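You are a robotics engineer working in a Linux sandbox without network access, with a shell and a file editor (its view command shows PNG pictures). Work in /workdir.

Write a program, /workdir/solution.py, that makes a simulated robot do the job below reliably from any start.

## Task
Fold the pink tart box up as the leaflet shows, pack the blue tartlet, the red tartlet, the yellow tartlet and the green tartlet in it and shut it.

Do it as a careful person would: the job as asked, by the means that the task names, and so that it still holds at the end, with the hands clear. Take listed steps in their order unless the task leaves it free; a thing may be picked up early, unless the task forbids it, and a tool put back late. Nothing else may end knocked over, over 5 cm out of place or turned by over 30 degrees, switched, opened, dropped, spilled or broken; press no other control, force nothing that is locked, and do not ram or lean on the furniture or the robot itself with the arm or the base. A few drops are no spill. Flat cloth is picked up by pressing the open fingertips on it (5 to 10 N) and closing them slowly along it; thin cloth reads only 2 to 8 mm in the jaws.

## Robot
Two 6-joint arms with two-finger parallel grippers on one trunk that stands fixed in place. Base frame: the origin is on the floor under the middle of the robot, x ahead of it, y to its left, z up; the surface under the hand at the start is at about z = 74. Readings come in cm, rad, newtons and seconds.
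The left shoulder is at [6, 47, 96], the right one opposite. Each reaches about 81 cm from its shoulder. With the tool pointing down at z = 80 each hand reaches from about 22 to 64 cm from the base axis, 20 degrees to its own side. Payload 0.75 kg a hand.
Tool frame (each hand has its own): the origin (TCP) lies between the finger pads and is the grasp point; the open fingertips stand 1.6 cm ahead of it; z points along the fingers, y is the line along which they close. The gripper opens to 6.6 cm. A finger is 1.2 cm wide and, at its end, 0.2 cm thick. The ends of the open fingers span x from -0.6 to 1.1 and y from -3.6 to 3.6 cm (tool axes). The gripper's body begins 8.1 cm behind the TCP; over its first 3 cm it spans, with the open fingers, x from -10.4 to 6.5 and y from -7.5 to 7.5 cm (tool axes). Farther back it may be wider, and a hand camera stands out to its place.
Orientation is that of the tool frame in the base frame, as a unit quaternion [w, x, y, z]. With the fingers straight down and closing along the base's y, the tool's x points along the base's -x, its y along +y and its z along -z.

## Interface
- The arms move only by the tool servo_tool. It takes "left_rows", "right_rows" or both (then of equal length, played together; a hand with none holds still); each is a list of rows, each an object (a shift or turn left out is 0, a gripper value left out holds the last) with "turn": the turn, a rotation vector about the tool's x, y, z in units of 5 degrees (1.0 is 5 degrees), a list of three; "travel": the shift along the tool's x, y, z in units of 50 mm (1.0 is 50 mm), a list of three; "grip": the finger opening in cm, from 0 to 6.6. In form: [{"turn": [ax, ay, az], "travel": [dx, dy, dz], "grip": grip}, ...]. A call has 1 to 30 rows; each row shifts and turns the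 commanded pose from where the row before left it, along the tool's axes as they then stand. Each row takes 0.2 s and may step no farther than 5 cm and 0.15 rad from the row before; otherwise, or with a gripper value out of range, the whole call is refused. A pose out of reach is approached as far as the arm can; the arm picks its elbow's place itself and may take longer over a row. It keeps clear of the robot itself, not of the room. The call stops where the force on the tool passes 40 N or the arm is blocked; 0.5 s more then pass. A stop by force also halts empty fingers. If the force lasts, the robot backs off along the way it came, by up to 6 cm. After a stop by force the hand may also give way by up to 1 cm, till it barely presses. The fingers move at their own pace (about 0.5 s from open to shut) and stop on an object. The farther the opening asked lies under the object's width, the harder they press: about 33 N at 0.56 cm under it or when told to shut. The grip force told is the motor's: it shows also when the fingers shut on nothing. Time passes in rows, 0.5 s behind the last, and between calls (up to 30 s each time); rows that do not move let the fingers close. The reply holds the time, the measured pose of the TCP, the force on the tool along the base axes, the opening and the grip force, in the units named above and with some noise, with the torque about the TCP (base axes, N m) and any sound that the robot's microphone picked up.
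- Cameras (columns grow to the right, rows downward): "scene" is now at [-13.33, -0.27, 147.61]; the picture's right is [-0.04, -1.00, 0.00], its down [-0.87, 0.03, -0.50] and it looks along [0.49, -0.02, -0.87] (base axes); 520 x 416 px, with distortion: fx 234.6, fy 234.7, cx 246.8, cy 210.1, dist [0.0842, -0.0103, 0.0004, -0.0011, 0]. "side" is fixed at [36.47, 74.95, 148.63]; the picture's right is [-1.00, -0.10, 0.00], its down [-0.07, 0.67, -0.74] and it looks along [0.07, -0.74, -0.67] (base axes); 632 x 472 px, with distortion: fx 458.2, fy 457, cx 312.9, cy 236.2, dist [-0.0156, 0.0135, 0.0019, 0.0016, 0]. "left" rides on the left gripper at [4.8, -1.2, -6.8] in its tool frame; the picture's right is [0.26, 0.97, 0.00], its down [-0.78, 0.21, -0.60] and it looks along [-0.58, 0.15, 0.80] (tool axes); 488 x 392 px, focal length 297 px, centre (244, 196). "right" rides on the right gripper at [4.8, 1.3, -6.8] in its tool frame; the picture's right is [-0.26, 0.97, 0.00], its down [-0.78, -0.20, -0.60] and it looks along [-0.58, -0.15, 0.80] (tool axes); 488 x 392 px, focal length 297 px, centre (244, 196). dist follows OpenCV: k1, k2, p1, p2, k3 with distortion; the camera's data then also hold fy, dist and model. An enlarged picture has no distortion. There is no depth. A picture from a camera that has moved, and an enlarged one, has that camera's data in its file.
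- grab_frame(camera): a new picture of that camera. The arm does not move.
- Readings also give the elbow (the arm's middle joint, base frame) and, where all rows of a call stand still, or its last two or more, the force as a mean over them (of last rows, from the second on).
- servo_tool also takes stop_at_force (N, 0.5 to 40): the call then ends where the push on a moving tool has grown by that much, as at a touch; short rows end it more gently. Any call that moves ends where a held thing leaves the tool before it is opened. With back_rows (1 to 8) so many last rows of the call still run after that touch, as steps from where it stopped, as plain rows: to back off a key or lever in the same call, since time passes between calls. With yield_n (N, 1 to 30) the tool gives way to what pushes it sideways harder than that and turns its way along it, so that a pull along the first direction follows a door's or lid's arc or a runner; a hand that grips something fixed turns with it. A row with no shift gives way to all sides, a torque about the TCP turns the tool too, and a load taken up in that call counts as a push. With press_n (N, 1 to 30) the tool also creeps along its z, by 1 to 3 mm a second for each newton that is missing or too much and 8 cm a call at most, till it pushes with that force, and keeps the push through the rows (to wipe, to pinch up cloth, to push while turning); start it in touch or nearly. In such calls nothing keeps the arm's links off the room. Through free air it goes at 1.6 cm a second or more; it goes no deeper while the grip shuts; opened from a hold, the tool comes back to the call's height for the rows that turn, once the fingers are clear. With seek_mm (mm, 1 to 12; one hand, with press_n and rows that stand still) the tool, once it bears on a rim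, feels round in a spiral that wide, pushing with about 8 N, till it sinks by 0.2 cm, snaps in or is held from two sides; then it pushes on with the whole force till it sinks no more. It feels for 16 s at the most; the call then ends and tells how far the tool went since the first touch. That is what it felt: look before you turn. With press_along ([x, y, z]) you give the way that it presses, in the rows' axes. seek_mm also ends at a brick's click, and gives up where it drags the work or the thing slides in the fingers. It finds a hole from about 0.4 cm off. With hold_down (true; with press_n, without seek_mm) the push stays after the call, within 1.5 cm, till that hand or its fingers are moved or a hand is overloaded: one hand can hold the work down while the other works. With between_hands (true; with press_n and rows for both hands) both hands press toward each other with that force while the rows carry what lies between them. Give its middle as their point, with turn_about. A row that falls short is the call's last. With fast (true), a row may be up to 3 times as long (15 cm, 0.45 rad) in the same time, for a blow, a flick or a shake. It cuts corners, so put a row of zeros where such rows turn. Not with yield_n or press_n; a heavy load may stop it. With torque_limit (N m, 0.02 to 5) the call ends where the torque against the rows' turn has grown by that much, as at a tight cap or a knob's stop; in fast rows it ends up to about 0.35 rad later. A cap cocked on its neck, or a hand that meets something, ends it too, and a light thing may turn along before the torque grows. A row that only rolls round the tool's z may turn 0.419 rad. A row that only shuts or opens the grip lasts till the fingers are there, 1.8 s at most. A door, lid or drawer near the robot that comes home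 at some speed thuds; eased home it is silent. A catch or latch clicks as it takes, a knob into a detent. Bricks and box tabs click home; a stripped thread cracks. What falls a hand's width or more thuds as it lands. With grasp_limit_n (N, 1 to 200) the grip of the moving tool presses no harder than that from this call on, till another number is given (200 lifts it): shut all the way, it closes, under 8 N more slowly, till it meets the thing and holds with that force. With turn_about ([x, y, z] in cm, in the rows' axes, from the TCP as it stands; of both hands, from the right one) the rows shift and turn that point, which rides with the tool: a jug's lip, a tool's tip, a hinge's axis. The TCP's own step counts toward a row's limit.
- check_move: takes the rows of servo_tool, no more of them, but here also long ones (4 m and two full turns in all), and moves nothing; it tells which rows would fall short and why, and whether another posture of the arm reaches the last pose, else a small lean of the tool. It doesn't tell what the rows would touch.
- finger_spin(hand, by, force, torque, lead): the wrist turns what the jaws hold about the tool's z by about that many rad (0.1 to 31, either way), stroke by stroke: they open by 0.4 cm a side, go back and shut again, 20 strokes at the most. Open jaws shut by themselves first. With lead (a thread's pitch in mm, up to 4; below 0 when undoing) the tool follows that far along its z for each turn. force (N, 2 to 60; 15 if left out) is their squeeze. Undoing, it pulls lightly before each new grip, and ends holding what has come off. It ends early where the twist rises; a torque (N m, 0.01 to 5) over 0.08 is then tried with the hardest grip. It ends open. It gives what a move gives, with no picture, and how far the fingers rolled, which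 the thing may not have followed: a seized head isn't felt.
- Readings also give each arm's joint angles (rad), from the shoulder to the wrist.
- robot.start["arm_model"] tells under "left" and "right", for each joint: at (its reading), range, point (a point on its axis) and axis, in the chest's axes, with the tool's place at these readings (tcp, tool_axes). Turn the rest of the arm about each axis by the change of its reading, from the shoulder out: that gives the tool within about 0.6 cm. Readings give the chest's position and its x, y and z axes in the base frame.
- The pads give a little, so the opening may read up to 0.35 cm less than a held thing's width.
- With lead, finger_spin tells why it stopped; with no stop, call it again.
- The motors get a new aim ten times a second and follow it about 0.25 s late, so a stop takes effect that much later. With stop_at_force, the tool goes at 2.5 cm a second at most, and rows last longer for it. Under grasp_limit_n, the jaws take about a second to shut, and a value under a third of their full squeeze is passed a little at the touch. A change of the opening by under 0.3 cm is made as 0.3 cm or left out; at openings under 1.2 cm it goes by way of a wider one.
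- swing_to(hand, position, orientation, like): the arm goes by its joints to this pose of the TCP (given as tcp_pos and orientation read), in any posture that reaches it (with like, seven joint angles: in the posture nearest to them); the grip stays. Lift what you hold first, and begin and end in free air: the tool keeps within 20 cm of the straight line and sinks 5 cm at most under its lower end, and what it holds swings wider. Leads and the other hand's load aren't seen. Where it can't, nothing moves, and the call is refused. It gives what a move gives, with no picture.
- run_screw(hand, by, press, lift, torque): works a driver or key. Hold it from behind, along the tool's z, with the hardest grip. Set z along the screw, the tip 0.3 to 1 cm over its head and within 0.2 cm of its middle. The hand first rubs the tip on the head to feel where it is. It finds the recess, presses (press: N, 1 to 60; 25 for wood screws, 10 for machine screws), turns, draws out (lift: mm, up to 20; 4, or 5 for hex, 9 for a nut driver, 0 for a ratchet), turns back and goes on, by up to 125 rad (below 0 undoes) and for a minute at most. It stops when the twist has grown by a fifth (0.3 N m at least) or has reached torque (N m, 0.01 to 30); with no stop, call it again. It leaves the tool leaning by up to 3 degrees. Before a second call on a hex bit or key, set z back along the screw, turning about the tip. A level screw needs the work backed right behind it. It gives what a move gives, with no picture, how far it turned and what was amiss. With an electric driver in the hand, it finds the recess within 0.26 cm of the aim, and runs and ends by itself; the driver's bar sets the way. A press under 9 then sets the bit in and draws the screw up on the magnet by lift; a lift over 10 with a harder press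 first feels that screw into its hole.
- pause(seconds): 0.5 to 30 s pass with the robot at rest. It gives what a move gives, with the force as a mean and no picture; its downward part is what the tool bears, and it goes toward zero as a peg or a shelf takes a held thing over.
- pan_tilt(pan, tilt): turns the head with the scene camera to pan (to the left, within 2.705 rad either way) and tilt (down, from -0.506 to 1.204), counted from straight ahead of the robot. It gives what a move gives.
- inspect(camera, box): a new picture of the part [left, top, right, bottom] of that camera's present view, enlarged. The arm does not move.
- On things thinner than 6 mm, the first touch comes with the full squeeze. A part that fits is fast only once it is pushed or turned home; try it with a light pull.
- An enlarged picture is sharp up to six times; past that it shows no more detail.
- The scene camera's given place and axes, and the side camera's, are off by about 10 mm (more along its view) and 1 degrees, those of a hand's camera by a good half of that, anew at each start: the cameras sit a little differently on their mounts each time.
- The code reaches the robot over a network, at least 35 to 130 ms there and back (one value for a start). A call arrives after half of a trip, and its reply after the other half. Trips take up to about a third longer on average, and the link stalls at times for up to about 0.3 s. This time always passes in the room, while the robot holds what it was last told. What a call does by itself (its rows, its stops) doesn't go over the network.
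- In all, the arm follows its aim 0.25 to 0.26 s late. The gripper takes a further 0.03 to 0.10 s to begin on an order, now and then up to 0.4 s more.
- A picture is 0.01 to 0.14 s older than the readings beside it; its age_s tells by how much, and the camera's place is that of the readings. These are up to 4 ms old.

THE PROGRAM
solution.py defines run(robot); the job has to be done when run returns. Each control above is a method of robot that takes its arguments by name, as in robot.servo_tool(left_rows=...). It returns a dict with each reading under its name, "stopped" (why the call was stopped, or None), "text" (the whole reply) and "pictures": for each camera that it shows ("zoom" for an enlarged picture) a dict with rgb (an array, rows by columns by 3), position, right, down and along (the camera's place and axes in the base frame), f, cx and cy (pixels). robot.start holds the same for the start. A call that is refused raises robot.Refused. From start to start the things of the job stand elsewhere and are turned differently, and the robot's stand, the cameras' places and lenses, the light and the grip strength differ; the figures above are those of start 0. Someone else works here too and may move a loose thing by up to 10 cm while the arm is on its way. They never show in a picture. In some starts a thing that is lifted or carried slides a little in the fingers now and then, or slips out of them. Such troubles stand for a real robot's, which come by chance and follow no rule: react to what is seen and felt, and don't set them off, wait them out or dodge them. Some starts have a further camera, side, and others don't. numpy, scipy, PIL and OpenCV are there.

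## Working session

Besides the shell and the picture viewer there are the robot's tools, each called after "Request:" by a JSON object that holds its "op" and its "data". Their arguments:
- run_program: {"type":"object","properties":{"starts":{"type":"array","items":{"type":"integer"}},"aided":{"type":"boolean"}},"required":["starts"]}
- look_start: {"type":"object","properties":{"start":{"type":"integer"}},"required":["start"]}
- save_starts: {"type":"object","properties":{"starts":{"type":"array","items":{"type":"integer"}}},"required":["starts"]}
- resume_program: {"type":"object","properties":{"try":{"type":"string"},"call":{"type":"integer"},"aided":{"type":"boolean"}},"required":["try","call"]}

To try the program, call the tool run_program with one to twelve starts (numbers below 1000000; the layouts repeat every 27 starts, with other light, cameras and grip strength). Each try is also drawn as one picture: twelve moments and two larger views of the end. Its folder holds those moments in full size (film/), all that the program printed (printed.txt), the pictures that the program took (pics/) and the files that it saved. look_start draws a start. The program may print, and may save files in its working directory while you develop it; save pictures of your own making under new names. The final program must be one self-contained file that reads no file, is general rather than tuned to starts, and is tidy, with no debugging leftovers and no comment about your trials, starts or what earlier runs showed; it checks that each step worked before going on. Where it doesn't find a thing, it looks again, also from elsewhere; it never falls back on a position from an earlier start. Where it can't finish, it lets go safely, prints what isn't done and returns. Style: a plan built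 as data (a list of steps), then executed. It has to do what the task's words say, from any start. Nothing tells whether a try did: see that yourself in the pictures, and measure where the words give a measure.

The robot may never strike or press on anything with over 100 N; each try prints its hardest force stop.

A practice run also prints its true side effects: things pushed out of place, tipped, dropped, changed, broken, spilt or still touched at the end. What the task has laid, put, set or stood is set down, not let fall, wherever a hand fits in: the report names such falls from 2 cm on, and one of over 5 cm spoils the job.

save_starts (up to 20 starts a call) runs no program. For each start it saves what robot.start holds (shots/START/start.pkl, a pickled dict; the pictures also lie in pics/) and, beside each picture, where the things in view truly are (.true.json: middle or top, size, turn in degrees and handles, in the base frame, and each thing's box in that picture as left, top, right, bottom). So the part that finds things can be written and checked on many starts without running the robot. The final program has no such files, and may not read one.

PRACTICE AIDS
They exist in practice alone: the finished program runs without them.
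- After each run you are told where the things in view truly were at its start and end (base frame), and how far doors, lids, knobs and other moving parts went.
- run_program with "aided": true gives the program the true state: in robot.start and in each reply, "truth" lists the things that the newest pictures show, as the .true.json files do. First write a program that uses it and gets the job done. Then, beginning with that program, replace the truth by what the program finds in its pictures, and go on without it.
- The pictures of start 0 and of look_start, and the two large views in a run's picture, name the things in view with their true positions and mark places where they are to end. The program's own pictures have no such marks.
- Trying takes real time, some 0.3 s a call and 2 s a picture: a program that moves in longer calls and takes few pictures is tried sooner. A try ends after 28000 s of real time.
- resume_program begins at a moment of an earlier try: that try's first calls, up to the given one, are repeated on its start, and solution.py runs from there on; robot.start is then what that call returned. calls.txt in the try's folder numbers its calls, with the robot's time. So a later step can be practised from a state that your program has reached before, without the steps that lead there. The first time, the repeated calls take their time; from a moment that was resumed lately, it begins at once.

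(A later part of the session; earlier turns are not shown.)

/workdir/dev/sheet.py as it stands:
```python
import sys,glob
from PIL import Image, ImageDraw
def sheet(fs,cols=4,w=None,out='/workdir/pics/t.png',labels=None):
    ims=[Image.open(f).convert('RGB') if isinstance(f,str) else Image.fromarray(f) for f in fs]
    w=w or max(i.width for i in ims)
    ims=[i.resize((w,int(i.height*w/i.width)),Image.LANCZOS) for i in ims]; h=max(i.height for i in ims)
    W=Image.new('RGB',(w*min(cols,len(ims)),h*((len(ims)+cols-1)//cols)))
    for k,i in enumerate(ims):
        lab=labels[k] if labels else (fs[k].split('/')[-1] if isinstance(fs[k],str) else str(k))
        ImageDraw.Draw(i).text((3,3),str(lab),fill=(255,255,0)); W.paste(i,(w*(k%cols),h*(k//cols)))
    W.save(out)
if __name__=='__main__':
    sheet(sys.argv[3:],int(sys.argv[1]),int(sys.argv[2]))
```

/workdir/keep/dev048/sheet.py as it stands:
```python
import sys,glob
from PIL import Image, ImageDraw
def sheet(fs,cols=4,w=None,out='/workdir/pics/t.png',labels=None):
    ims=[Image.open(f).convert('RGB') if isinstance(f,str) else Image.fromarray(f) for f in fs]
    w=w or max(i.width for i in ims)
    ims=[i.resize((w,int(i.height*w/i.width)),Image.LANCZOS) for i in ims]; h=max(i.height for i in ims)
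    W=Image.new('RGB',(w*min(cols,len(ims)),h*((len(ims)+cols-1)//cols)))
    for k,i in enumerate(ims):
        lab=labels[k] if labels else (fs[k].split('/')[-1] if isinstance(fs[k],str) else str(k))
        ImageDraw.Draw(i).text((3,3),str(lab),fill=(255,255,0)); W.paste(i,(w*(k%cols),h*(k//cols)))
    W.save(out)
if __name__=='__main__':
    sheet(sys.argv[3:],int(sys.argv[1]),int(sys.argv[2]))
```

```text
The box is folded, packed and shut.

start 1003: the program ran to its end; ended at 1012 s after 495 calls; force stops 1, the hardest at 40 N; side effects: none; picture: runs/062_start1003/film.png
truly, at the start (base frame, cm): pink tart box middle [39.1, -6.8, 74.1], turned 12.0 degrees; blue tartlet middle [36.3, 34.4, 75.4], turned 40.0 degrees; pink tart box inside top [39.1, -6.6, 74.3], turned 12.0 degrees; red tartlet middle [64.5, 27.7, 75.4], turned 126.0 degrees; yellow tartlet middle [31.5, -34.9, 75.4], turned 177.0 degrees; green tartlet middle [60.1, -18.0, 75.4], turned -158.0 degrees; pink tart box front wall middle [41.5, -17.6, 74.1], turned to -0.0 degrees (shut 90.0, open 0.0); pink tart box wall top middle [42.2, -20.7, 74.1], turned to -0.0 degrees (shut 90.0, open 0.0); pink tart box left front ear middle [30.7, -19.7, 74.1], turned to -0.0 degrees (shut 90.0, open 0.0); pink tart box inner wall middle [42.8, -23.8, 74.1], turned to -0.0 degrees (shut 90.0, open 0.0); pink tart box left side middle [28.4, -9.2, 74.1], turned to -0.0 degrees (shut 90.0, open 0.0); pink tart box right front ear middle [52.2, -15.0, 74.1], turned to -0.0 degrees (shut 90.0, open 0.0); pink tart box right side middle [49.9, -4.5, 74.1], turned to -0.0 degrees (shut 90.0, open 0.0); pink tart box back wall middle [36.8, 4.0, 74.1], turned to -0.0 degrees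 (shut 90.0, open 0.0); pink tart box left lid wing middle [24.8, 12.4, 74.1], turned to 0.0 degrees (shut 90.0, open 0.0); pink tart box left back ear middle [26.1, 1.3, 74.1], turned to 0.0 degrees (shut 90.0, open 0.0)
truly, at the end (base frame, cm): pink tart box middle [39.4, -4.8, 74.2], turned -1.0 degrees; blue tartlet middle [36.5, 41.3, 75.4], turned 47.0 degrees; pink tart box inside top [39.4, -4.6, 74.3], turned -1.0 degrees; red tartlet middle [64.5, 27.7, 75.4], turned 126.0 degrees; yellow tartlet middle [31.5, -34.9, 75.4], turned 177.0 degrees; green tartlet middle [60.1, -18.0, 75.4], turned -158.0 degrees; pink tart box lid flap middle [39.9, 26.8, 74.2], turned to 0.3 degrees (shut 90.0, open 0.0); pink tart box left lid wing middle [29.8, 17.3, 74.2], turned to 0.1 degrees (shut 90.0, open 0.0); pink tart box lid middle [39.7, 16.8, 74.1], turned to 0.0 degrees (shut 90.0, open 0.0); pink tart box wall top middle [39.3, -12.6, 79.8], turned to 92.9 degrees (shut 90.0, open 0.0); pink tart box left front ear middle [34.0, -12.5, 77.0], turned to 89.6 degrees (shut 90.0, open 0.0); pink tart box front wall middle [39.3, -13.0, 77.0], turned to 89.5 degrees (shut 90.0, open 0.0); pink tart box inner wall middle [39.3, -12.2, 77.0], turned to 86.4 degrees (shut 90.0, open 0.0); pink tart box right front ear middle [44.4, -12.7, 77.0], turned to 89.6 degrees (shut 90.0, open 0.0); pink tart box right lid wing middle [49.6, 16.9, 74.2], turned to 0.1 degrees (shut 90.0, open 0.0); pink tart box left side middle [31.2, -4.6, 77.0], turned to 89.8 degrees (shut 90.0, open 0.0)
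truly, parts that move: pink tart box front wall turns from 90 (shut) to 0 (open) degrees: -0 at the start, -0.2 to 90.6 on the way, 89.5 at the end; pink tart box wall top turns from 90 (shut) to 0 (open) degrees: -0 at the start, -1.6 to 94.1 on the way, 92.9 at the end; pink tart box left front ear turns from 90 (shut) to 0 (open) degrees: -0 at the start, -56.6 to 157.2 on the way, 89.6 at the end; pink tart box inner wall turns from 90 (shut) to 0 (open) degrees: -0 at the start, -0 to 137.6 on the way, 86.4 at the end; pink tart box left side turns from 90 (shut) to 0 (open) degrees: -0 at the start, -0 to 154.3 on the way, 89.8 at the end; pink tart box right front ear turns from 90 (shut) to 0 (open) degrees: -0 at the start, -71.5 to 156.9 on the way, 89.6 at the end; pink tart box right side turns from 90 (shut) to 0 (open) degrees: -0 at the start, -0 to 159 on the way, 90.5 at the end; pink tart box back wall turns from 90 (shut) to 0 (open) degrees: -0 at the start, -0.2 to 0.9 on the way, -0 at the end
Could not roll the inner wall over and lock its tabs: it did not come out as it should. Not done: roll the inner wall over and lock its tabs; crease the far wing; crease the near wing; crease the flap; pack the blue tartlet; pack the red tartlet; pack the yellow tartlet; pack the green tartlet; raise the back wall and shut the lid.

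start 1004: the program ran to its end; ended at 1121 s after 564 calls; force stops 0; side effects: none; picture: runs/062_start1004/film.png
truly, at the start (base frame, cm): pink tart box middle [46.9, 3.8, 74.1], turned 170.0 degrees; blue tartlet middle [35.7, 35.2, 75.4], turned 0.0 degrees; pink tart box inside top [46.9, 3.7, 74.3], turned 170.0 degrees; red tartlet middle [44.4, 37.9, 75.4], turned 57.0 degrees; yellow tartlet middle [40.8, -37.3, 75.4], turned -173.0 degrees; green tartlet middle [69.0, -29.9, 75.4], turned -154.0 degrees; pink tart box right back ear middle [34.2, -4.9, 74.1], turned to 0.0 degrees (shut 90.0, open 0.0); pink tart box right lid wing middle [33.4, -16.0, 74.1], turned to 0.0 degrees (shut 90.0, open 0.0); pink tart box back wall middle [45.0, -7.0, 74.1], turned to -0.0 degrees (shut 90.0, open 0.0); pink tart box right front ear middle [38.0, 16.3, 74.1], turned to -0.0 degrees (shut 90.0, open 0.0); pink tart box lid middle [43.2, -17.4, 74.1], turned to 0.0 degrees (shut 90.0, open 0.0); pink tart box right side middle [36.1, 5.7, 74.1], turned to -0.0 degrees (shut 90.0, open 0.0); pink tart box front wall middle [48.8, 14.7, 74.1], turned to -0.0 degrees (shut 90.0, open 0.0); pink tart box lid flap middle [41.4, -27.2, 74.1], turned to 0.0 degrees (shut 90.0, open 0.0); pink tart box wall top middle [49.4, 17.8, 74.1], turned to -0.0 degrees (shut 90.0, open 0.0); pink tart box inner wall middle [49.9, 20.9, 74.1], turned to -0.0 degrees (shut 90.0, open 0.0)
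truly, at the end (base frame, cm): pink tart box middle [37.1, 4.2, 74.1], turned -178.0 degrees; blue tartlet middle [40.6, 0.3, 75.7], turned -48.0 degrees; pink tart box inside top [37.1, 4.0, 74.3], turned -178.0 degrees; red tartlet middle [34.2, -0.1, 75.7], turned -65.0 degrees; yellow tartlet middle [40.6, 6.3, 75.7], turned -92.0 degrees; green tartlet middle [35.3, 5.6, 75.7], turned -109.0 degrees; pink tart box wall top middle [36.9, 12.1, 79.8], turned to 92.2 degrees (shut 90.0, open 0.0); pink tart box right front ear middle [31.6, 11.9, 77.0], turned to 89.6 degrees (shut 90.0, open 0.0); pink tart box front wall middle [36.8, 12.4, 77.0], turned to 89.5 degrees (shut 90.0, open 0.0); pink tart box inner wall middle [36.9, 11.7, 77.0], turned to 87.1 degrees (shut 90.0, open 0.0); pink tart box lid flap middle [36.9, 11.2, 76.8], turned to 85.4 degrees (shut 90.0, open 0.0); pink tart box left front ear middle [42.1, 12.2, 77.0], turned to 89.6 degrees (shut 90.0, open 0.0); pink tart box lid middle [37.2, 3.5, 79.5], turned to 94.4 degrees (shut 90.0, open 0.0); pink tart box right back ear middle [32.2, -3.8, 77.0], turned to 90.0 degrees (shut 90.0, open 0.0); pink tart box right side middle [29.0, 3.9, 77.0], turned to 89.7 degrees (shut 90.0, open 0.0); pink tart box back wall middle [37.4, -4.0, 77.0], turned to 88.0 degrees (shut 90.0, open 0.0)
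truly, parts that move: pink tart box right back ear turns from 90 (shut) to 0 (open) degrees: 0 at the start, -68.2 to 155.1 on the way, 90 at the end; pink tart box right lid wing turns from 90 (shut) to 0 (open) degrees: 0 at the start, 0 to 164.5 on the way, 90.4 at the end; pink tart box back wall turns from 90 (shut) to 0 (open) degrees: -0 at the start, -0.5 to 90.5 on the way, 88 at the end; pink tart box right front ear turns from 90 (shut) to 0 (open) degrees: -0 at the start, -68.3 to 153.9 on the way, 89.6 at the end; pink tart box lid turns from 90 (shut) to 0 (open) degrees: 0 at the start, -0.4 to 94.4 on the way, 94.4 at the end; pink tart box right side turns from 90 (shut) to 0 (open) degrees: -0 at the start, -0 to 158 on the way, 89.7 at the end; pink tart box front wall turns from 90 (shut) to 0 (open) degrees: -0 at the start, -0.2 to 90.6 on the way, 89.5 at the end; pink tart box lid flap turns from 90 (shut) to 0 (open) degrees: 0 at the start, 0 to 124.5 on the way, 85.4 at the end
The box is folded, packed and shut.

start 1005: the program ran to its end; ended at 1224 s after 606 calls; force stops 0; side effects: none; picture: runs/062_start1005/film.png
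truly, at the start (base frame, cm): pink tart box middle [41.7, 8.2, 74.1], turned 31.0 degrees; blue tartlet middle [44.3, 40.7, 75.4], turned 88.0 degrees; pink tart box inside top [41.6, 8.3, 74.3], turned 31.0 degrees; red tartlet middle [46.6, 50.9, 75.4], turned 143.0 degrees; yellow tartlet middle [49.5, -25.4, 75.4], turned -178.0 degrees; green tartlet middle [57.3, -12.8, 75.4], turned 0.0 degrees; pink tart box right lid wing middle [39.0, 32.1, 74.1], turned to 0.0 degrees (shut 90.0, open 0.0); pink tart box left front ear middle [37.8, -6.7, 74.1], turned to -0.0 degrees (shut 90.0, open 0.0); pink tart box right back ear middle [45.7, 23.1, 74.1], turned to 0.0 degrees (shut 90.0, open 0.0); pink tart box left side middle [32.2, 2.6, 74.1], turned to -0.0 degrees (shut 90.0, open 0.0); pink tart box lid middle [30.7, 26.7, 74.1], turned to -0.0 degrees (shut 90.0, open 0.0); pink tart box back wall middle [36.1, 17.7, 74.1], turned to -0.0 degrees (shut 90.0, open 0.0); pink tart box front wall middle [47.4, -1.3, 74.1], turned to -0.0 degrees (shut 90.0, open 0.0); pink tart box wall top middle [49.0, -4.0, 74.1], turned to -0.0 degrees (shut 90.0, open 0.0); pink tart box inner wall middle [50.6, -6.7, 74.1], turned to -0.0 degrees (shut 90.0, open 0.0); pink tart box right side middle [51.2, 13.8, 74.1], turned to -0.0 degrees (shut 90.0, open 0.0)
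truly, at the end (base frame, cm): pink tart box middle [39.0, -3.9, 74.1], turned 0.0 degrees; blue tartlet middle [36.0, -5.7, 75.7], turned 69.0 degrees; pink tart box inside top [39.0, -3.7, 74.3], turned 0.0 degrees; red tartlet middle [42.1, -5.6, 75.7], turned 54.0 degrees; yellow tartlet middle [42.1, 0.7, 75.7], turned -150.0 degrees; green tartlet middle [35.5, 0.6, 75.7], turned 146.0 degrees; pink tart box wall top middle [39.0, -11.7, 79.8], turned to 93.0 degrees (shut 90.0, open 0.0); pink tart box left front ear middle [33.8, -11.8, 77.0], turned to 89.6 degrees (shut 90.0, open 0.0); pink tart box front wall middle [39.0, -12.1, 77.0], turned to 89.5 degrees (shut 90.0, open 0.0); pink tart box inner wall middle [39.0, -11.4, 77.0], turned to 86.3 degrees (shut 90.0, open 0.0); pink tart box lid flap middle [39.0, -10.9, 76.9], turned to 85.7 degrees (shut 90.0, open 0.0); pink tart box right front ear middle [44.2, -11.7, 77.0], turned to 89.6 degrees (shut 90.0, open 0.0); pink tart box left side middle [30.8, -4.0, 77.0], turned to 90.0 degrees (shut 90.0, open 0.0); pink tart box lid middle [39.0, -3.2, 79.6], turned to 94.2 degrees (shut 90.0, open 0.0); pink tart box left lid wing middle [31.2, -3.5, 77.4], turned to 88.3 degrees (shut 90.0, open 0.0); pink tart box left back ear middle [33.7, 3.9, 77.0], turned to 90.0 degrees (shut 90.0, open 0.0)
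truly, parts that move: pink tart box right lid wing turns from 90 (shut) to 0 (open) degrees: 0 at the start, 0 to 166.9 on the way, 97.6 at the end; pink tart box left front ear turns from 90 (shut) to 0 (open) degrees: -0 at the start, -49.5 to 155.1 on the way, 89.6 at the end; pink tart box right back ear turns from 90 (shut) to 0 (open) degrees: 0 at the start, -58.3 to 154.6 on the way, 89.6 at the end; pink tart box left side turns from 90 (shut) to 0 (open) degrees: -0 at the start, -0 to 152.2 on the way, 90 at the end; pink tart box lid turns from 90 (shut) to 0 (open) degrees: -0 at the start, -0.4 to 94.2 on the way, 94.2 at the end; pink tart box back wall turns from 90 (shut) to 0 (open) degrees: -0 at the start, -0.2 to 90.5 on the way, 87.9 at the end; pink tart box front wall turns from 90 (shut) to 0 (open) degrees: -0 at the start, -0.1 to 90.5 on the way, 89.5 at the end; pink tart box wall top turns from 90 (shut) to 0 (open) degrees: -0 at the start, -0 to 94.4 on the way, 93 at the end
The box is folded, packed and shut.

start 1006: the program ran to its end; ended at 1144 s after 566 calls; force stops 0; side effects: none; picture: runs/062_start1006/film.png
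truly, at the start (base frame, cm): pink tart box middle [32.3, -4.8, 74.1], turned 168.0 degrees; blue tartlet middle [28.4, 22.9, 75.4], turned -155.0 degrees; pink tart box inside top [32.2, -5.0, 74.3], turned 168.0 degrees; red tartlet middle [56.6, 16.4, 75.4], turned 98.0 degrees; yellow tartlet middle [52.8, -35.3, 75.4], turned -115.0 degrees; green tartlet middle [28.9, -51.6, 75.4], turned -130.0 degrees; pink tart box front wall middle [34.5, 6.0, 74.1], turned to -0.0 degrees (shut 90.0, open 0.0); pink tart box wall top middle [35.2, 9.1, 74.1], turned to -0.0 degrees (shut 90.0, open 0.0); pink tart box inner wall middle [35.8, 12.2, 74.1], turned to -0.0 degrees (shut 90.0, open 0.0); pink tart box left front ear middle [45.2, 3.5, 74.1], turned to -0.0 degrees (shut 90.0, open 0.0); pink tart box right front ear middle [23.7, 8.0, 74.1], turned to -0.0 degrees (shut 90.0, open 0.0); pink tart box left side middle [43.1, -7.0, 74.1], turned to -0.0 degrees (shut 90.0, open 0.0); pink tart box right side middle [21.5, -2.5, 74.1], turned to -0.0 degrees (shut 90.0, open 0.0); pink tart box left lid wing middle [37.5, -28.2, 74.1], turned to 0.0 degrees (shut 90.0, open 0.0); pink tart box back wall middle [30.0, -15.6, 74.1], turned to -0.0 degrees (shut 90.0, open 0.0); pink tart box lid middle [27.9, -25.9, 74.1], turned to 0.0 degrees (shut 90.0, open 0.0)
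truly, at the end (base frame, cm): pink tart box middle [40.3, 3.5, 74.1], turned 177.0 degrees; blue tartlet middle [36.8, -0.8, 75.7], turned 83.0 degrees; pink tart box inside top [40.3, 3.4, 74.3], turned 177.0 degrees; red tartlet middle [43.0, -0.9, 75.7], turned 78.0 degrees; yellow tartlet middle [43.2, 4.9, 75.7], turned -85.0 degrees; green tartlet middle [36.8, 5.7, 75.7], turned -49.0 degrees; pink tart box wall top middle [40.8, 11.4, 79.8], turned to 92.7 degrees (shut 90.0, open 0.0); pink tart box right front ear middle [35.5, 11.7, 77.0], turned to 89.6 degrees (shut 90.0, open 0.0); pink tart box front wall middle [40.8, 11.7, 77.0], turned to 89.5 degrees (shut 90.0, open 0.0); pink tart box inner wall middle [40.7, 11.0, 77.0], turned to 86.6 degrees (shut 90.0, open 0.0); pink tart box lid flap middle [40.7, 10.5, 77.2], turned to 86.7 degrees (shut 90.0, open 0.0); pink tart box left front ear middle [45.9, 11.1, 77.0], turned to 89.6 degrees (shut 90.0, open 0.0); pink tart box right back ear middle [34.6, -4.0, 77.0], turned to 90.0 degrees (shut 90.0, open 0.0); pink tart box back wall middle [39.8, -4.7, 77.0], turned to 87.9 degrees (shut 90.0, open 0.0); pink tart box right side middle [32.2, 4.0, 77.0], turned to 89.8 degrees (shut 90.0, open 0.0); pink tart box right lid wing middle [32.5, 3.6, 77.5], turned to 88.2 degrees (shut 90.0, open 0.0)
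truly, parts that move: pink tart box front wall turns from 90 (shut) to 0 (open) degrees: -0 at the start, -0.2 to 90.6 on the way, 89.5 at the end; pink tart box wall top turns from 90 (shut) to 0 (open) degrees: -0 at the start, -2.6 to 94.1 on the way, 92.7 at the end; pink tart box inner wall turns from 90 (shut) to 0 (open) degrees: -0 at the start, -0 to 137.6 on the way, 86.6 at the end; pink tart box left front ear turns from 90 (shut) to 0 (open) degrees: -0 at the start, -72 to 156.9 on the way, 89.6 at the end; pink tart box right front ear turns from 90 (shut) to 0 (open) degrees: -0 at the start, -60.6 to 154.9 on the way, 89.6 at the end; pink tart box left side turns from 90 (shut) to 0 (open) degrees: -0 at the start, -0 to 159.1 on the way, 90.2 at the end; pink tart box right side turns from 90 (shut) to 0 (open) degrees: -0 at the start, -0 to 155.5 on the way, 89.8 at the end; pink tart box left lid wing turns from 90 (shut) to 0 (open) degrees: 0 at the start, 0 to 168.7 on the way, 98.6 at the end
The box is folded, packed and shut.

start 1007: the program ran to its end; ended at 1048 s after 516 calls; force stops 0; side effects: none; picture: runs/062_start1007/film.png
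truly, at the start (base frame, cm): pink tart box middle [36.1, 2.3, 74.1], turned 4.0 degrees; blue tartlet middle [64.8, 24.8, 75.4], turned 25.0 degrees; pink tart box inside top [36.1, 2.4, 74.3], turned 4.0 degrees; red tartlet middle [42.9, 42.3, 75.4], turned 11.0 degrees; yellow tartlet middle [35.4, -35.4, 75.4], turned 98.0 degrees; green tartlet middle [59.4, -38.3, 75.4], turned -27.0 degrees; pink tart box back wall middle [35.3, 13.3, 74.1], turned to -0.0 degrees (shut 90.0, open 0.0); pink tart box right back ear middle [46.3, 13.7, 74.1], turned to 0.0 degrees (shut 90.0, open 0.0); pink tart box lid middle [34.6, 23.7, 74.1], turned to 0.0 degrees (shut 90.0, open 0.0); pink tart box right lid wing middle [44.5, 24.8, 74.1], turned to 0.0 degrees (shut 90.0, open 0.0); pink tart box right side middle [47.1, 3.0, 74.1], turned to -0.0 degrees (shut 90.0, open 0.0); pink tart box left back ear middle [24.4, 12.2, 74.1], turned to 0.0 degrees (shut 90.0, open 0.0); pink tart box left lid wing middle [24.7, 23.4, 74.1], turned to 0.0 degrees (shut 90.0, open 0.0); pink tart box left side middle [25.1, 1.5, 74.1], turned to -0.0 degrees (shut 90.0, open 0.0); pink tart box lid flap middle [33.9, 33.7, 74.1], turned to 0.0 degrees (shut 90.0, open 0.0); pink tart box wall top middle [37.1, -11.9, 74.1], turned to -0.0 degrees (shut 90.0, open 0.0)
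truly, at the end (base frame, cm): pink tart box middle [40.5, -3.8, 74.1], turned 3.0 degrees; blue tartlet middle [43.8, -5.7, 75.7], turned -10.0 degrees; pink tart box inside top [40.5, -3.6, 74.3], turned 3.0 degrees; red tartlet middle [37.4, -5.5, 75.7], turned -32.0 degrees; yellow tartlet middle [36.3, 0.9, 75.7], turned 176.0 degrees; green tartlet middle [43.0, 0.6, 75.7], turned 22.0 degrees; pink tart box wall top middle [40.9, -11.6, 79.8], turned to 92.8 degrees (shut 90.0, open 0.0); pink tart box left front ear middle [35.7, -11.9, 77.0], turned to 89.6 degrees (shut 90.0, open 0.0); pink tart box front wall middle [40.9, -11.9, 77.0], turned to 89.5 degrees (shut 90.0, open 0.0); pink tart box inner wall middle [40.9, -11.2, 77.0], turned to 86.5 degrees (shut 90.0, open 0.0); pink tart box lid flap middle [40.9, -10.8, 76.8], turned to 85.3 degrees (shut 90.0, open 0.0); pink tart box right front ear middle [46.1, -11.3, 77.0], turned to 89.6 degrees (shut 90.0, open 0.0); pink tart box left back ear middle [34.9, 3.8, 77.0], turned to 89.5 degrees (shut 90.0, open 0.0); pink tart box back wall middle [40.1, 4.5, 77.0], turned to 87.9 degrees (shut 90.0, open 0.0); pink tart box left side middle [32.4, -4.2, 77.0], turned to 89.7 degrees (shut 90.0, open 0.0); pink tart box left lid wing middle [32.8, -3.7, 77.3], turned to 89.4 degrees (shut 90.0, open 0.0)
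truly, parts that move: pink tart box back wall turns from 90 (shut) to 0 (open) degrees: -0 at the start, -0.3 to 90.5 on the way, 87.9 at the end; pink tart box right back ear turns from 90 (shut) to 0 (open) degrees: 0 at the start, -70.8 to 156 on the way, 89.5 at the end; pink tart box lid turns from 90 (shut) to 0 (open) degrees: 0 at the start, -0.4 to 94.5 on the way, 94.5 at the end; pink tart box right lid wing turns from 90 (shut) to 0 (open) degrees: 0 at the start, 0 to 166 on the way, 97.3 at the end; pink tart box right side turns from 90 (shut) to 0 (open) degrees: -0 at the start, -0 to 158.7 on the way, 90.4 at the end; pink tart box left back ear turns from 90 (shut) to 0 (open) degrees: 0 at the start, -55.9 to 153.6 on the way, 89.5 at the end; pink tart box left lid wing turns from 90 (shut) to 0 (open) degrees: 0 at the start, 0 to 163.2 on the way, 89.4 at the end; pink tart box left side turns from 90 (shut) to 0 (open) degrees: -0 at the start, -0 to 154.1 on the way, 89.7 at the end
The box is folded, packed and shut.

start 1008: the program ran to its end; ended at 1064 s after 532 calls; force stops 1, the hardest at 40 N; side effects: none; picture: runs/062_start1008/film.png
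truly, at the start (base frame, cm): pink tart box middle [44.7, -7.7, 74.1], turned 4.0 degrees; blue tartlet middle [33.7, 43.1, 75.4], turned 113.0 degrees; pink tart box inside top [44.7, -7.5, 74.3], turned 4.0 degrees; red tartlet middle [47.9, 47.8, 75.4], turned -178.0 degrees; yellow tartlet middle [51.0, -36.3, 75.4], turned 58.0 degrees; green tartlet middle [31.5, -30.8, 75.4], turned -36.0 degrees; pink tart box left side middle [33.8, -8.6, 74.1], turned to -0.0 degrees (shut 90.0, open 0.0); pink tart box left front ear middle [34.6, -19.3, 74.1], turned to -0.0 degrees (shut 90.0, open 0.0); pink tart box left back ear middle [32.9, 2.2, 74.1], turned to 0.0 degrees (shut 90.0, open 0.0); pink tart box front wall middle [45.6, -18.7, 74.1], turned to -0.0 degrees (shut 90.0, open 0.0); pink tart box wall top middle [45.9, -21.9, 74.1], turned to -0.0 degrees (shut 90.0, open 0.0); pink tart box back wall middle [43.9, 3.3, 74.1], turned to -0.0 degrees (shut 90.0, open 0.0); pink tart box inner wall middle [46.1, -25.0, 74.1], turned to -0.0 degrees (shut 90.0, open 0.0); pink tart box left lid wing middle [33.2, 13.3, 74.1], turned to 0.0 degrees (shut 90.0, open 0.0); pink tart box right side middle [55.7, -6.8, 74.1], turned to -0.0 degrees (shut 90.0, open 0.0); pink tart box lid middle [43.1, 13.8, 74.1], turned to 0.0 degrees (shut 90.0, open 0.0)
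truly, at the end (base frame, cm): pink tart box middle [40.5, -3.3, 74.1], turned 3.0 degrees; blue tartlet middle [43.8, -5.1, 75.7], turned 18.0 degrees; pink tart box inside top [40.5, -3.2, 74.3], turned 3.0 degrees; red tartlet middle [37.3, -5.5, 75.7], turned 163.0 degrees; yellow tartlet middle [37.0, 0.6, 75.7], turned 174.0 degrees; green tartlet middle [43.5, 1.2, 75.7], turned -65.0 degrees; pink tart box wall top middle [40.9, -11.2, 79.8], turned to 93.6 degrees (shut 90.0, open 0.0); pink tart box left front ear middle [35.7, -11.4, 77.0], turned to 89.6 degrees (shut 90.0, open 0.0); pink tart box front wall middle [40.9, -11.5, 77.0], turned to 89.5 degrees (shut 90.0, open 0.0); pink tart box inner wall middle [40.9, -10.8, 77.0], turned to 85.6 degrees (shut 90.0, open 0.0); pink tart box lid flap middle [40.8, -10.3, 76.8], turned to 85.3 degrees (shut 90.0, open 0.0); pink tart box right front ear middle [46.1, -10.9, 77.0], turned to 89.6 degrees (shut 90.0, open 0.0); pink tart box left side middle [32.4, -3.7, 77.0], turned to 90.9 degrees (shut 90.0, open 0.0); pink tart box left lid wing middle [32.8, -3.3, 77.3], turned to 89.3 degrees (shut 90.0, open 0.0); pink tart box left back ear middle [34.9, 4.2, 77.0], turned to 90.1 degrees (shut 90.0, open 0.0); pink tart box back wall middle [40.1, 4.9, 77.0], turned to 88.0 degrees (shut 90.0, open 0.0)
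truly, parts that move: pink tart box left side turns from 90 (shut) to 0 (open) degrees: -0 at the start, -0 to 152.5 on the way, 90.9 at the end; pink tart box left front ear turns from 90 (shut) to 0 (open) degrees: -0 at the start, -49.6 to 155.6 on the way, 89.6 at the end; pink tart box left back ear turns from 90 (shut) to 0 (open) degrees: 0 at the start, -49.5 to 154.2 on the way, 90.1 at the end; pink tart box front wall turns from 90 (shut) to 0 (open) degrees: -0 at the start, -0.1 to 90.6 on the way, 89.5 at the end; pink tart box wall top turns from 90 (shut) to 0 (open) degrees: -0 at the start, -0 to 94.8 on the way, 93.6 at the end; pink tart box back wall turns from 90 (shut) to 0 (open) degrees: -0 at the start, -0.4 to 90.5 on the way, 88 at the end; pink tart box inner wall turns from 90 (shut) to 0 (open) degrees: -0 at the start, -0 to 135.4 on the way, 85.6 at the end; pink tart box left lid wing turns from 90 (shut) to 0 (open) degrees: 0 at the start, 0 to 164.7 on the way, 89.3 at the end
The box is folded, packed and shut.

start 1009: the program ran to its end; ended at 1145 s after 564 calls; force stops 0; side effects: none; picture: runs/062_start1009/film.png
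truly, at the start (base frame, cm): pink tart box middle [39.4, 11.0, 74.1], turned -11.0 degrees; blue tartlet middle [32.3, 45.8, 75.4], turned -71.0 degrees; pink tart box inside top [39.4, 11.2, 74.3], turned -11.0 degrees; red tartlet middle [53.0, 52.4, 75.4], turned -57.0 degrees; yellow tartlet middle [26.9, -28.7, 75.4], turned 35.0 degrees; green tartlet middle [39.1, -21.6, 75.4], turned 26.0 degrees; pink tart box left front ear middle [26.6, 2.5, 74.1], turned to -0.0 degrees (shut 90.0, open 0.0); pink tart box wall top middle [36.7, -3.0, 74.1], turned to -0.0 degrees (shut 90.0, open 0.0); pink tart box front wall middle [37.3, 0.2, 74.1], turned to -0.0 degrees (shut 90.0, open 0.0); pink tart box inner wall middle [36.1, -6.1, 74.1], turned to -0.0 degrees (shut 90.0, open 0.0); pink tart box left side middle [28.6, 13.1, 74.1], turned to -0.0 degrees (shut 90.0, open 0.0); pink tart box right front ear middle [48.2, -1.7, 74.1], turned to -0.0 degrees (shut 90.0, open 0.0); pink tart box left lid wing middle [33.8, 34.3, 74.1], turned to 0.0 degrees (shut 90.0, open 0.0); pink tart box lid middle [43.5, 32.1, 74.1], turned to 0.0 degrees (shut 90.0, open 0.0); pink tart box lid flap middle [45.4, 42.0, 74.1], turned to 0.0 degrees (shut 90.0, open 0.0); pink tart box left back ear middle [30.6, 23.6, 74.1], turned to 0.0 degrees (shut 90.0, open 0.0)
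truly, at the end (base frame, cm): pink tart box middle [39.8, -4.0, 74.1], turned 3.0 degrees; blue tartlet middle [43.1, -4.5, 75.7], turned -174.0 degrees; pink tart box inside top [39.8, -3.8, 74.3], turned 3.0 degrees; red tartlet middle [36.9, -5.9, 75.7], turned 178.0 degrees; yellow tartlet middle [36.6, 0.0, 75.7], turned 61.0 degrees; green tartlet middle [42.8, 0.9, 75.7], turned 33.0 degrees; pink tart box wall top middle [40.2, -11.8, 79.9], turned to 88.4 degrees (shut 90.0, open 0.0); pink tart box left front ear middle [35.0, -12.1, 77.0], turned to 89.6 degrees (shut 90.0, open 0.0); pink tart box front wall middle [40.2, -12.2, 77.0], turned to 89.5 degrees (shut 90.0, open 0.0); pink tart box inner wall middle [40.2, -11.4, 77.1], turned to 90.8 degrees (shut 90.0, open 0.0); pink tart box lid flap middle [40.2, -11.0, 76.9], turned to 85.8 degrees (shut 90.0, open 0.0); pink tart box left side middle [31.7, -4.4, 77.0], turned to 90.9 degrees (shut 90.0, open 0.0); pink tart box left lid wing middle [32.1, -3.9, 77.4], turned to 89.3 degrees (shut 90.0, open 0.0); pink tart box lid middle [39.8, -3.3, 79.6], turned to 94.0 degrees (shut 90.0, open 0.0); pink tart box left back ear middle [34.2, 3.6, 77.0], turned to 90.0 degrees (shut 90.0, open 0.0); pink tart box back wall middle [39.4, 4.3, 77.0], turned to 87.9 degrees (shut 90.0, open 0.0)
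truly, parts that move: pink tart box left front ear turns from 90 (shut) to 0 (open) degrees: -0 at the start, -64.9 to 156.4 on the way, 89.6 at the end; pink tart box wall top turns from 90 (shut) to 0 (open) degrees: -0 at the start, -0.1 to 90 on the way, 88.4 at the end; pink tart box front wall turns from 90 (shut) to 0 (open) degrees: -0 at the start, -0.1 to 90.6 on the way, 89.5 at the end; pink tart box inner wall turns from 90 (shut) to 0 (open) degrees: -0 at the start, -0.1 to 138.6 on the way, 90.8 at the end; pink tart box left side turns from 90 (shut) to 0 (open) degrees: -0 at the start, -0 to 156.9 on the way, 90.9 at the end; pink tart box right front ear turns from 90 (shut) to 0 (open) degrees: -0 at the start, -65.1 to 157.2 on the way, 89.6 at the end; pink tart box left lid wing turns from 90 (shut) to 0 (open) degrees: 0 at the start, 0 to 158.3 on the way, 89.3 at the end; pink tart box lid turns from 90 (shut) to 0 (open) degrees: 0 at the start, -0.3 to 94 on the way, 94 at the end
The box is folded, packed and shut.
```

```bash
cd /workdir && cp -r fin keep/fin062 && cp solution.py keep/solution062.py; head -3 runs/062_start1003/calls.txt; grep -n -i "click\|heard\|stop" runs/062_start1003/calls.txt | cut -c1-250 | head; sed -n 235,300p runs/062_start1003/calls.txt | cut -c1-170
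```

```text
1 2.4 s servo_tool
2 5.2 s servo_tool
3 5.2 s inspect
235 455.0 s servo_tool
236 458.4 s servo_tool
237 466.9 s pause
238 469.3 s servo_tool
239 470.4 s servo_tool
240 471.1 s servo_tool
241 471.2 s inspect
242 476.6 s inspect
243 478.3 s servo_tool
244 479.3 s servo_tool
245 480.6 s servo_tool
246 487.2 s servo_tool
247 488.8 s servo_tool
248 490.6 s servo_tool
249 496.3 s servo_tool
250 500.1 s servo_tool
251 503.1 s servo_tool
252 503.1 s inspect
253 508.6 s servo_tool
254 509.7 s servo_tool
255 510.4 s servo_tool
256 512.4 s servo_tool
257 513.5 s servo_tool
258 514.9 s servo_tool
259 515.6 s servo_tool
260 520.2 s pause
261 521.5 s servo_tool
262 522.9 s servo_tool
263 524.2 s servo_tool
264 524.9 s servo_tool
265 529.5 s pause
266 531.2 s servo_tool
267 532.0 s servo_tool
268 533.7 s servo_tool
269 534.9 s servo_tool
270 536.2 s servo_tool
271 537.0 s servo_tool
272 541.5 s pause
273 542.9 s servo_tool
274 544.2 s servo_tool
275 544.9 s servo_tool
276 549.5 s pause
277 550.8 s servo_tool
278 552.2 s servo_tool
279 553.5 s servo_tool
280 554.6 s servo_tool
281 556.1 s servo_tool
282 557.3 s servo_tool
283 559.0 s servo_tool
284 560.4 s servo_tool
285 563.4 s servo_tool
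286 568.8 s servo_tool
287 568.8 s inspect
288 573.0 s inspect
289 573.2 s inspect
290 579.0 s servo_tool
291 580.6 s servo_tool
292 581.3 s servo_tool
293 582.0 s servo_tool
294 582.8 s servo_tool
295 583.5 s servo_tool
296 583.6 s inspect
297 585.5 s servo_tool
298 585.5 s inspect
299 588.6 s servo_tool
300 588.7 s inspect
```

```bash
cd /workdir && ls runs/062_start1003/pics | grep png | sed -n '75,120p' | tr '\n' ' '; grep -h "heard" runs/061*/log.txt runs/058*/log.txt runs/055*/log.txt | cut -c1-150 | sed 's/#[0-9]*//' | sort | uniq -c
```

```text
294_zoom.png 331_zoom.png 332_zoom.png 333_zoom.png 341_zoom.png 343_zoom.png 345_zoom.png 355_zoom.png 397_zoom.png 398_zoom.png 399_zoom.png 400_zoom.png 410_zoom.png 412_zoom.png 414_zoom.png 418_zoom.png 422_zoom.png 424_zoom.png 434_zoom.png 474_zoom.png 475_zoom.png 476_zoom.png 477_zoom.png 484_zoom.png 486_zoom.png 491_zoom.png 496_zoom.png 498_zoom.png 507_zoom.png 547_zoom.png       7     pause ['heard: click, click']
     28     servo_tool ['heard: click, click']
      1     servo_tool ['heard: thud']
```

```bash
cd /workdir && ls runs/062_start1003/pics | grep png | sed -n '62,78p' | tr '\n' ' '; cd runs/062_start1003/pics; python3 /workdir/dev/sheet.py 3 480 $(ls *_zoom.png | sed -n '1,200p' | awk -F_ '$1>=280 && $1<=345' | head -6 | sed "s#^#$PWD/#") ; ls /workdir/pics pics 2>/dev/null
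```

```text
200_zoom.png 204_zoom.png 212_zoom.png 214_zoom.png 231_zoom.png 232_zoom.png 246_zoom.png 247_zoom.png 252_zoom.png 256_zoom.png 258_zoom.png 282_zoom.png 283_zoom.png 294_zoom.png 331_zoom.png 332_zoom.png 333_zoom.png /workdir/pics:
all_scene.png
t.png
```

```bash
cd /workdir && python3 dev/sheet.py 3 480 runs/062_start1003/pics/{294,331,332,333,341,345}_zoom.png
```

```text
(no output)
```

View /workdir/pics/t.png

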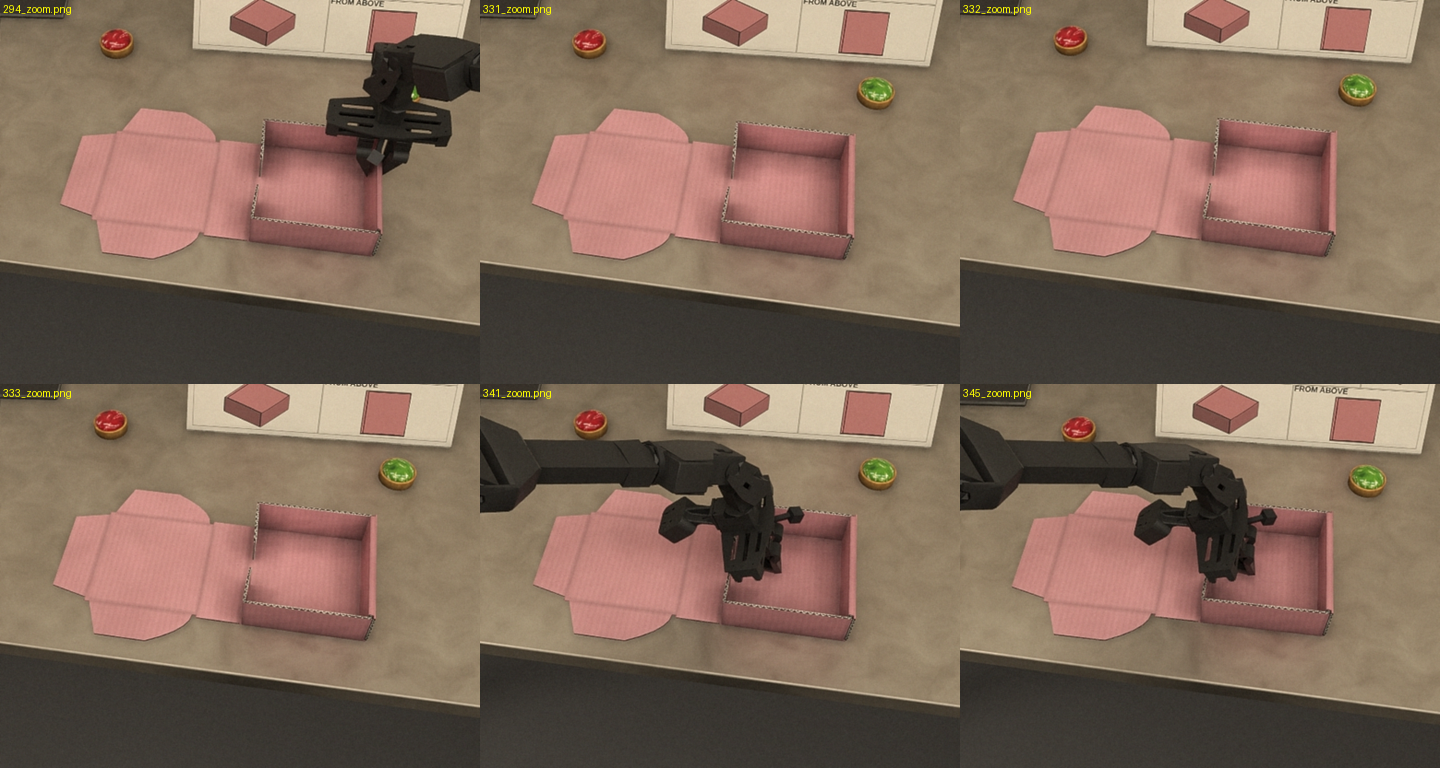

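```bash
cd /workdir
grep -n -i "rest\|set" dev/sim.py | head -20; grep -n "locked\|heard" fin/*.py; cat dev/t.sh; cat dev/load.py
```

```text
22:    asset=body=act=eq=''; K=ENV('K',.011)
29:            asset+=f'<mesh name="{h}{n}" vertex="{f(v)}"/>'
41:        nonlocal asset
44:        else: asset+=f'<mesh name="{n}" vertex="{f([(a,b,z) for a,b in P for z in(-CARD/2,CARD/2)])}"/>'; geom=f'<geom name="{n}" type="mesh" mesh="{n}" {x}/>'
52:    <default><geom solref=".003 1" solimp=".99 .999 .0005" friction=".45"/></default><asset>{asset}</asset><worldbody><geom name="table" type="plane" pos="0 0 .74" size="2 2 .1" rgba=".56 .5 .43 1" friction="{ENV("MUT",.45)}"/>
fin/bench.py:56:        self.holding, self.overbent, self.locked = None, {}, False
fin/fold.py:208:        if "click" in bench.rig.heard:
fin/fold.py:219:    """Rolls the inner wall over, and presses its top down till the tabs are heard to click into their slots."""
fin/fold.py:220:    hand, pincher, bench.rig.heard = bench.back, bench.front, ""
fin/fold.py:236:    bench.locked = "click" in bench.rig.heard
fin/fold.py:237:    if bench.locked:
fin/fold.py:239:    bench.run(pincher, [Goal(grip=2.6 if bench.locked else OPEN)] * 3)
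fin/pack.py:60:    return bench.locked and abs(x) < 6 and abs(y) < 6
fin/pack.py:69:    if bench.locked:
fin/pack.py:80:    return min([WALLS.query(local[local[:, 2] < 6.1, :2])[0].min() + 0.2 if bench.locked else 9.0]
fin/pack.py:103:    return 7.0 if bench.locked and (WALLS.query(near)[0].min() < 6 or np.abs(near).max(1).min() < 8) else 3.6
fin/plan.py:66:def is_locked(bench):
fin/plan.py:67:    bench.look(*[] if bench.locked else [("front wall", "inner wall"), ("wall top",)])
fin/plan.py:68:    return bench.locked
fin/plan.py:100:    Step("roll the inner wall over and lock its tabs", lock_front, is_locked, IN_TRAY, NEAR),
fin/rig.py:103:        self.robot, self.heard = robot, ""
fin/rig.py:108:        self.heard += " ".join(line for line in reply["text"].split("\n") if line.startswith("heard"))
t () 
{ 
    awk -v a=$2 -v b=$3 '{if(match($0,/^ *#[0-9]+/)){n=substr($1,2)+0} if(n>=a&&n<=b)print}' runs/$1/trace.txt | sed -E 's/<[a-z_<>:0-9]* +/ /' | cut -c1-${4:-170}
}
"""exec(open('dev/load.py').read()); b=load('058_start7',19): the fin/ code with a snapshot's bench."""
import pickle
exec(''.join(open(f'/workdir/fin/{f}.py').read()+'\n' for f in 'head kin box see track tart rig calib bench fold lid pack plan'.split()))
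np.set_printoptions(precision=2,suppress=True,linewidth=200)
def load(run,i):
    U=type('U',(pickle.Unpickler,),dict(persistent_load=lambda s,k:None if k=='robot' else globals()[k]))
    return U(open(f'/workdir/runs/{run}/s{i:02d}.pkl','rb')).load()[3]
```

```bash
cd /workdir && sed -n 54,125p dev/sim.py | cut -c1-260; . dev/t.sh; grep -n "^1[23] \|^20 " runs/061_start304/log.txt
```

```text
class Refused(Exception): pass
class Sim:
    Refused=Refused; local=True
    def __init__(s,n,seed=0):
        s.rng=np.random.default_rng(seed+n*1000); st=pickle.load(open(f'/workdir/shots/{n}/start.pkl','rb')); th={}
        for p in glob.glob(f'/workdir/shots/{n}/pics/*.true.json'):
            for t in json.load(open(p))['things']: th[t['name']]=t
        b=th['pink tart box']; box=[*b['centre'][:2],np.radians(b['yaw'])]
        if 'BOX' in os.environ: box=eval(os.environ['BOX'])
        s.tarts={k:t['centre'] for k,t in th.items() if k.endswith('tartlet') and 'centre' in t and 'goal' not in k}
        s.m=m=mujoco.MjModel.from_xml_string(build(box,s.tarts)); s.d=d=mujoco.MjData(m); s.K={h:Kinematics(h) for h in SIDE}
        s.ix={h:np.array([m.joint(f'{h}{i}').qposadr[0] for i in(0,1,2,3,4,5,'p','m')]) for h in SIDE}; s.u={'left':slice(0,8),'right':slice(8,16)}
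        s.hinge=np.array([m.joint(p[0]).qposadr[0] for p in PAN[1:]]); s.names=[p[0] for p in PAN[1:]]
        s.off={h:s.rng.normal(size=6)*ENV('ERR',0)*np.array([.002,.0015,.0015,.004,.004,.008]) for h in SIDE}
        s.cmd={h:read_pose(st,h) for h in SIDE}; s.aim={h:s.K[h].ik(s.cmd[h],read_joints(st,h)) for h in SIDE}; s.g={h:6.6 for h in SIDE}
        for h in SIDE: d.qpos[s.ix[h]]=np.r_[s.aim[h]+s.off[h],.033,.033]
        s.cam={h:inv(s.cmd[h])@frame(np.c_[tuple(st['pictures'][h][k] for k in('right','down','along'))],st['pictures'][h]['position']) for h in SIDE}
        s.st=st; s.n=s.pics=0; s.locked=False; s.seen={}; s.near={}; s.heard=''; s.frames=[]; s.limit={h:33 for h in SIDE}
        s.gn=[m.geom(i).name for i in range(m.ngeom)]; s.hg={h:[i for i,x in enumerate(s.gn) if x[0]==h[0].upper()] for h in SIDE}
        s.go(.1); s.start=dict(st,**s.reply()); s.start['pictures']=st['pictures']
        if ENV('SYN',0): s.start['pictures']={c:s.grab_frame(c)['pictures'][c] for c in('scene','left','right')}
    def go(s,t,to=None,grip=None):
        m,d=s.m,s.d; n=max(1,round(t/.02)); a0,g0=dict(s.aim),dict(s.g); F=np.zeros(6)
        for i in range(1,n+1):
            for h in SIDE:
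                if to and h in to: s.aim[h]=a0[h]+(to[h]-a0[h])*i/n; s.g[h]=g0[h]+(grip[h]-g0[h])*i/n
                d.ctrl[s.u[h]]=np.r_[s.aim[h]+s.off[h]-SAG,s.g[h]/200,s.g[h]/200]; m.actuator_forcerange[s.u[h]][6:]=(-s.limit[h],33)
            mujoco.mj_step(m,d,20)
            a=d.qpos[s.hinge]; r=m.qpos_spring[s.hinge]
            if not s.locked: pass
            m.qpos_spring[s.hinge]=r+np.maximum(.66*(a-.21)-r,0)*.02/3
            A=dict(zip(s.names,np.degrees(a)))
            if not s.locked and A['front wall']>80 and A['front wall']+A['wall top']+A['inner wall']>264:
                s.locked=True; s.heard='a click'
                for k in('front wall','wall top','inner wall'): j=m.joint(k); j.stiffness[0]=8; m.dof_damping[j.dofadr[0]]=.05; m.qpos_spring[j.qposadr[0]]=np.pi/2
            if i%5==0:
                now={}; tot={h:np.zeros(3) for h in SIDE}
                for k in range(d.ncon):
                    c=d.contact[k]; a,b=sorted((s.gn[c.geom1],s.gn[c.geom2]))
                    if a[0] in'LR' or 'table' not in(a,b):
                        mujoco.mj_contactForce(m,d,k,F); now[a,b]=now.get((a,b),0)+F[0]
                        for h in SIDE: tot[h]+=c.frame.reshape(3,3).T@F[:3]*((c.geom2 in s.hg[h])-(c.geom1 in s.hg[h]))
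                for k,v in now.items(): s.seen[k]=max(s.seen.get(k,0),v)
                s.force=tot
                if max(np.linalg.norm(v) for v in tot.values())>35: return True
        for a in s.hg['left']+s.hg['right']:
            for b in (s.hg['right'] if a in s.hg['left'] else [])+([1,0] if s.gn[a][1:] not in('upper','fore') else []):
                if b==0 and s.gn[a][1]=='f': continue
                x=mujoco.mj_geomDistance(m,d,a,b,.02,None)*100
                if x<(1.5 if b>1 else .5): k=s.gn[a],s.gn[b]; s.near[k]=min(s.near.get(k,9),x)
    def contacts(s):
        ab=lambda n:''.join(w[0] for w in n.split()) if ' ' in n and 'tartlet' not in n else n.split()[0]
        t=' '.join('%s-%s:%.0f'%(ab(a),ab(b),v) for (a,b),v in s.seen.items() if v>.5)+''.join(' !%s~%s:%.1f'%(a,b,v) for (a,b),v in s.near.items()); s.seen={}; s.near={}; return t
    def truth(s):
        d=s.d; out=[]
        for n in['box']+list(s.tarts):
            b=d.body(n); R=b.xmat.reshape(3,3); out.append(dict(name='pink tart box' if n=='box' else n,centre=(b.xpos*100).round(1).tolist(),yaw=round(float(np.degrees(np.arctan2(R[1,0],R[0,0]))),1),tilt=round(float(np.degrees(np.arccos(min(1,R[2,2])))))))
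        return out+[dict(name='pink tart box '+n,now=float(np.degrees(a))) for n,a in zip(s.names,d.qpos[s.hinge])]
    def q(s,h): return s.d.qpos[s.ix[h][:6]]-s.off[h]
    def reply(s,stopped=None,text=''):
        r=dict(pictures={},time_s=s.d.time,text=text+('\nheard: '+s.heard if s.heard else ''),stopped=stopped,truth=s.truth()); s.heard=''
        for h in SIDE:
            T=s.K[h].fk(s.q(h)); x,y,z,w=Rotation.from_matrix(T[:3,:3]).as_quat()
            r.update({h+'_tcp_pos':T[:3,3].tolist(),h+'_orientation':[w,x,y,z],h+'_joint angles':np.insert(s.q(h),2,0).tolist(),h+'_gripper_width':round(s.d.qpos[s.ix[h][6:]].sum()*100,2),
                      h+'_gripper_force':round(max(0,-s.d.actuator_force[s.u[h]][6:].mean()),1),h+'_wrist_force':s.force[h].tolist()})
        return r
    def servo_tool(s,grasp_limit_n=None,**kw):
        s.n+=1; rows={h:kw[h+'_rows'] for h in SIDE if kw.get(h+'_rows')}; L={len(r) for r in rows.values()}; assert len(L)==1 and max(L)<=30
        if grasp_limit_n:
            for h in rows: s.limit[h]=min(33,grasp_limit_n)
        for i in range(max(L)):
            to,grip={},{}
16:12 #306 t643  and lock its tabs  frw=91(90) wt=86(78) iw=94(101) bw=0(-0) 39.7,4.5,177 
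17:13 #338 t715 rease the far wing  fw=100(100) 39.9,1.9,176 
28:20 #559 t1138 l and shut the lid  bw=87(88) lid=94(94) flap=80(86) fw=99(98) nw=93(91) 39.6,3.9,177 
```

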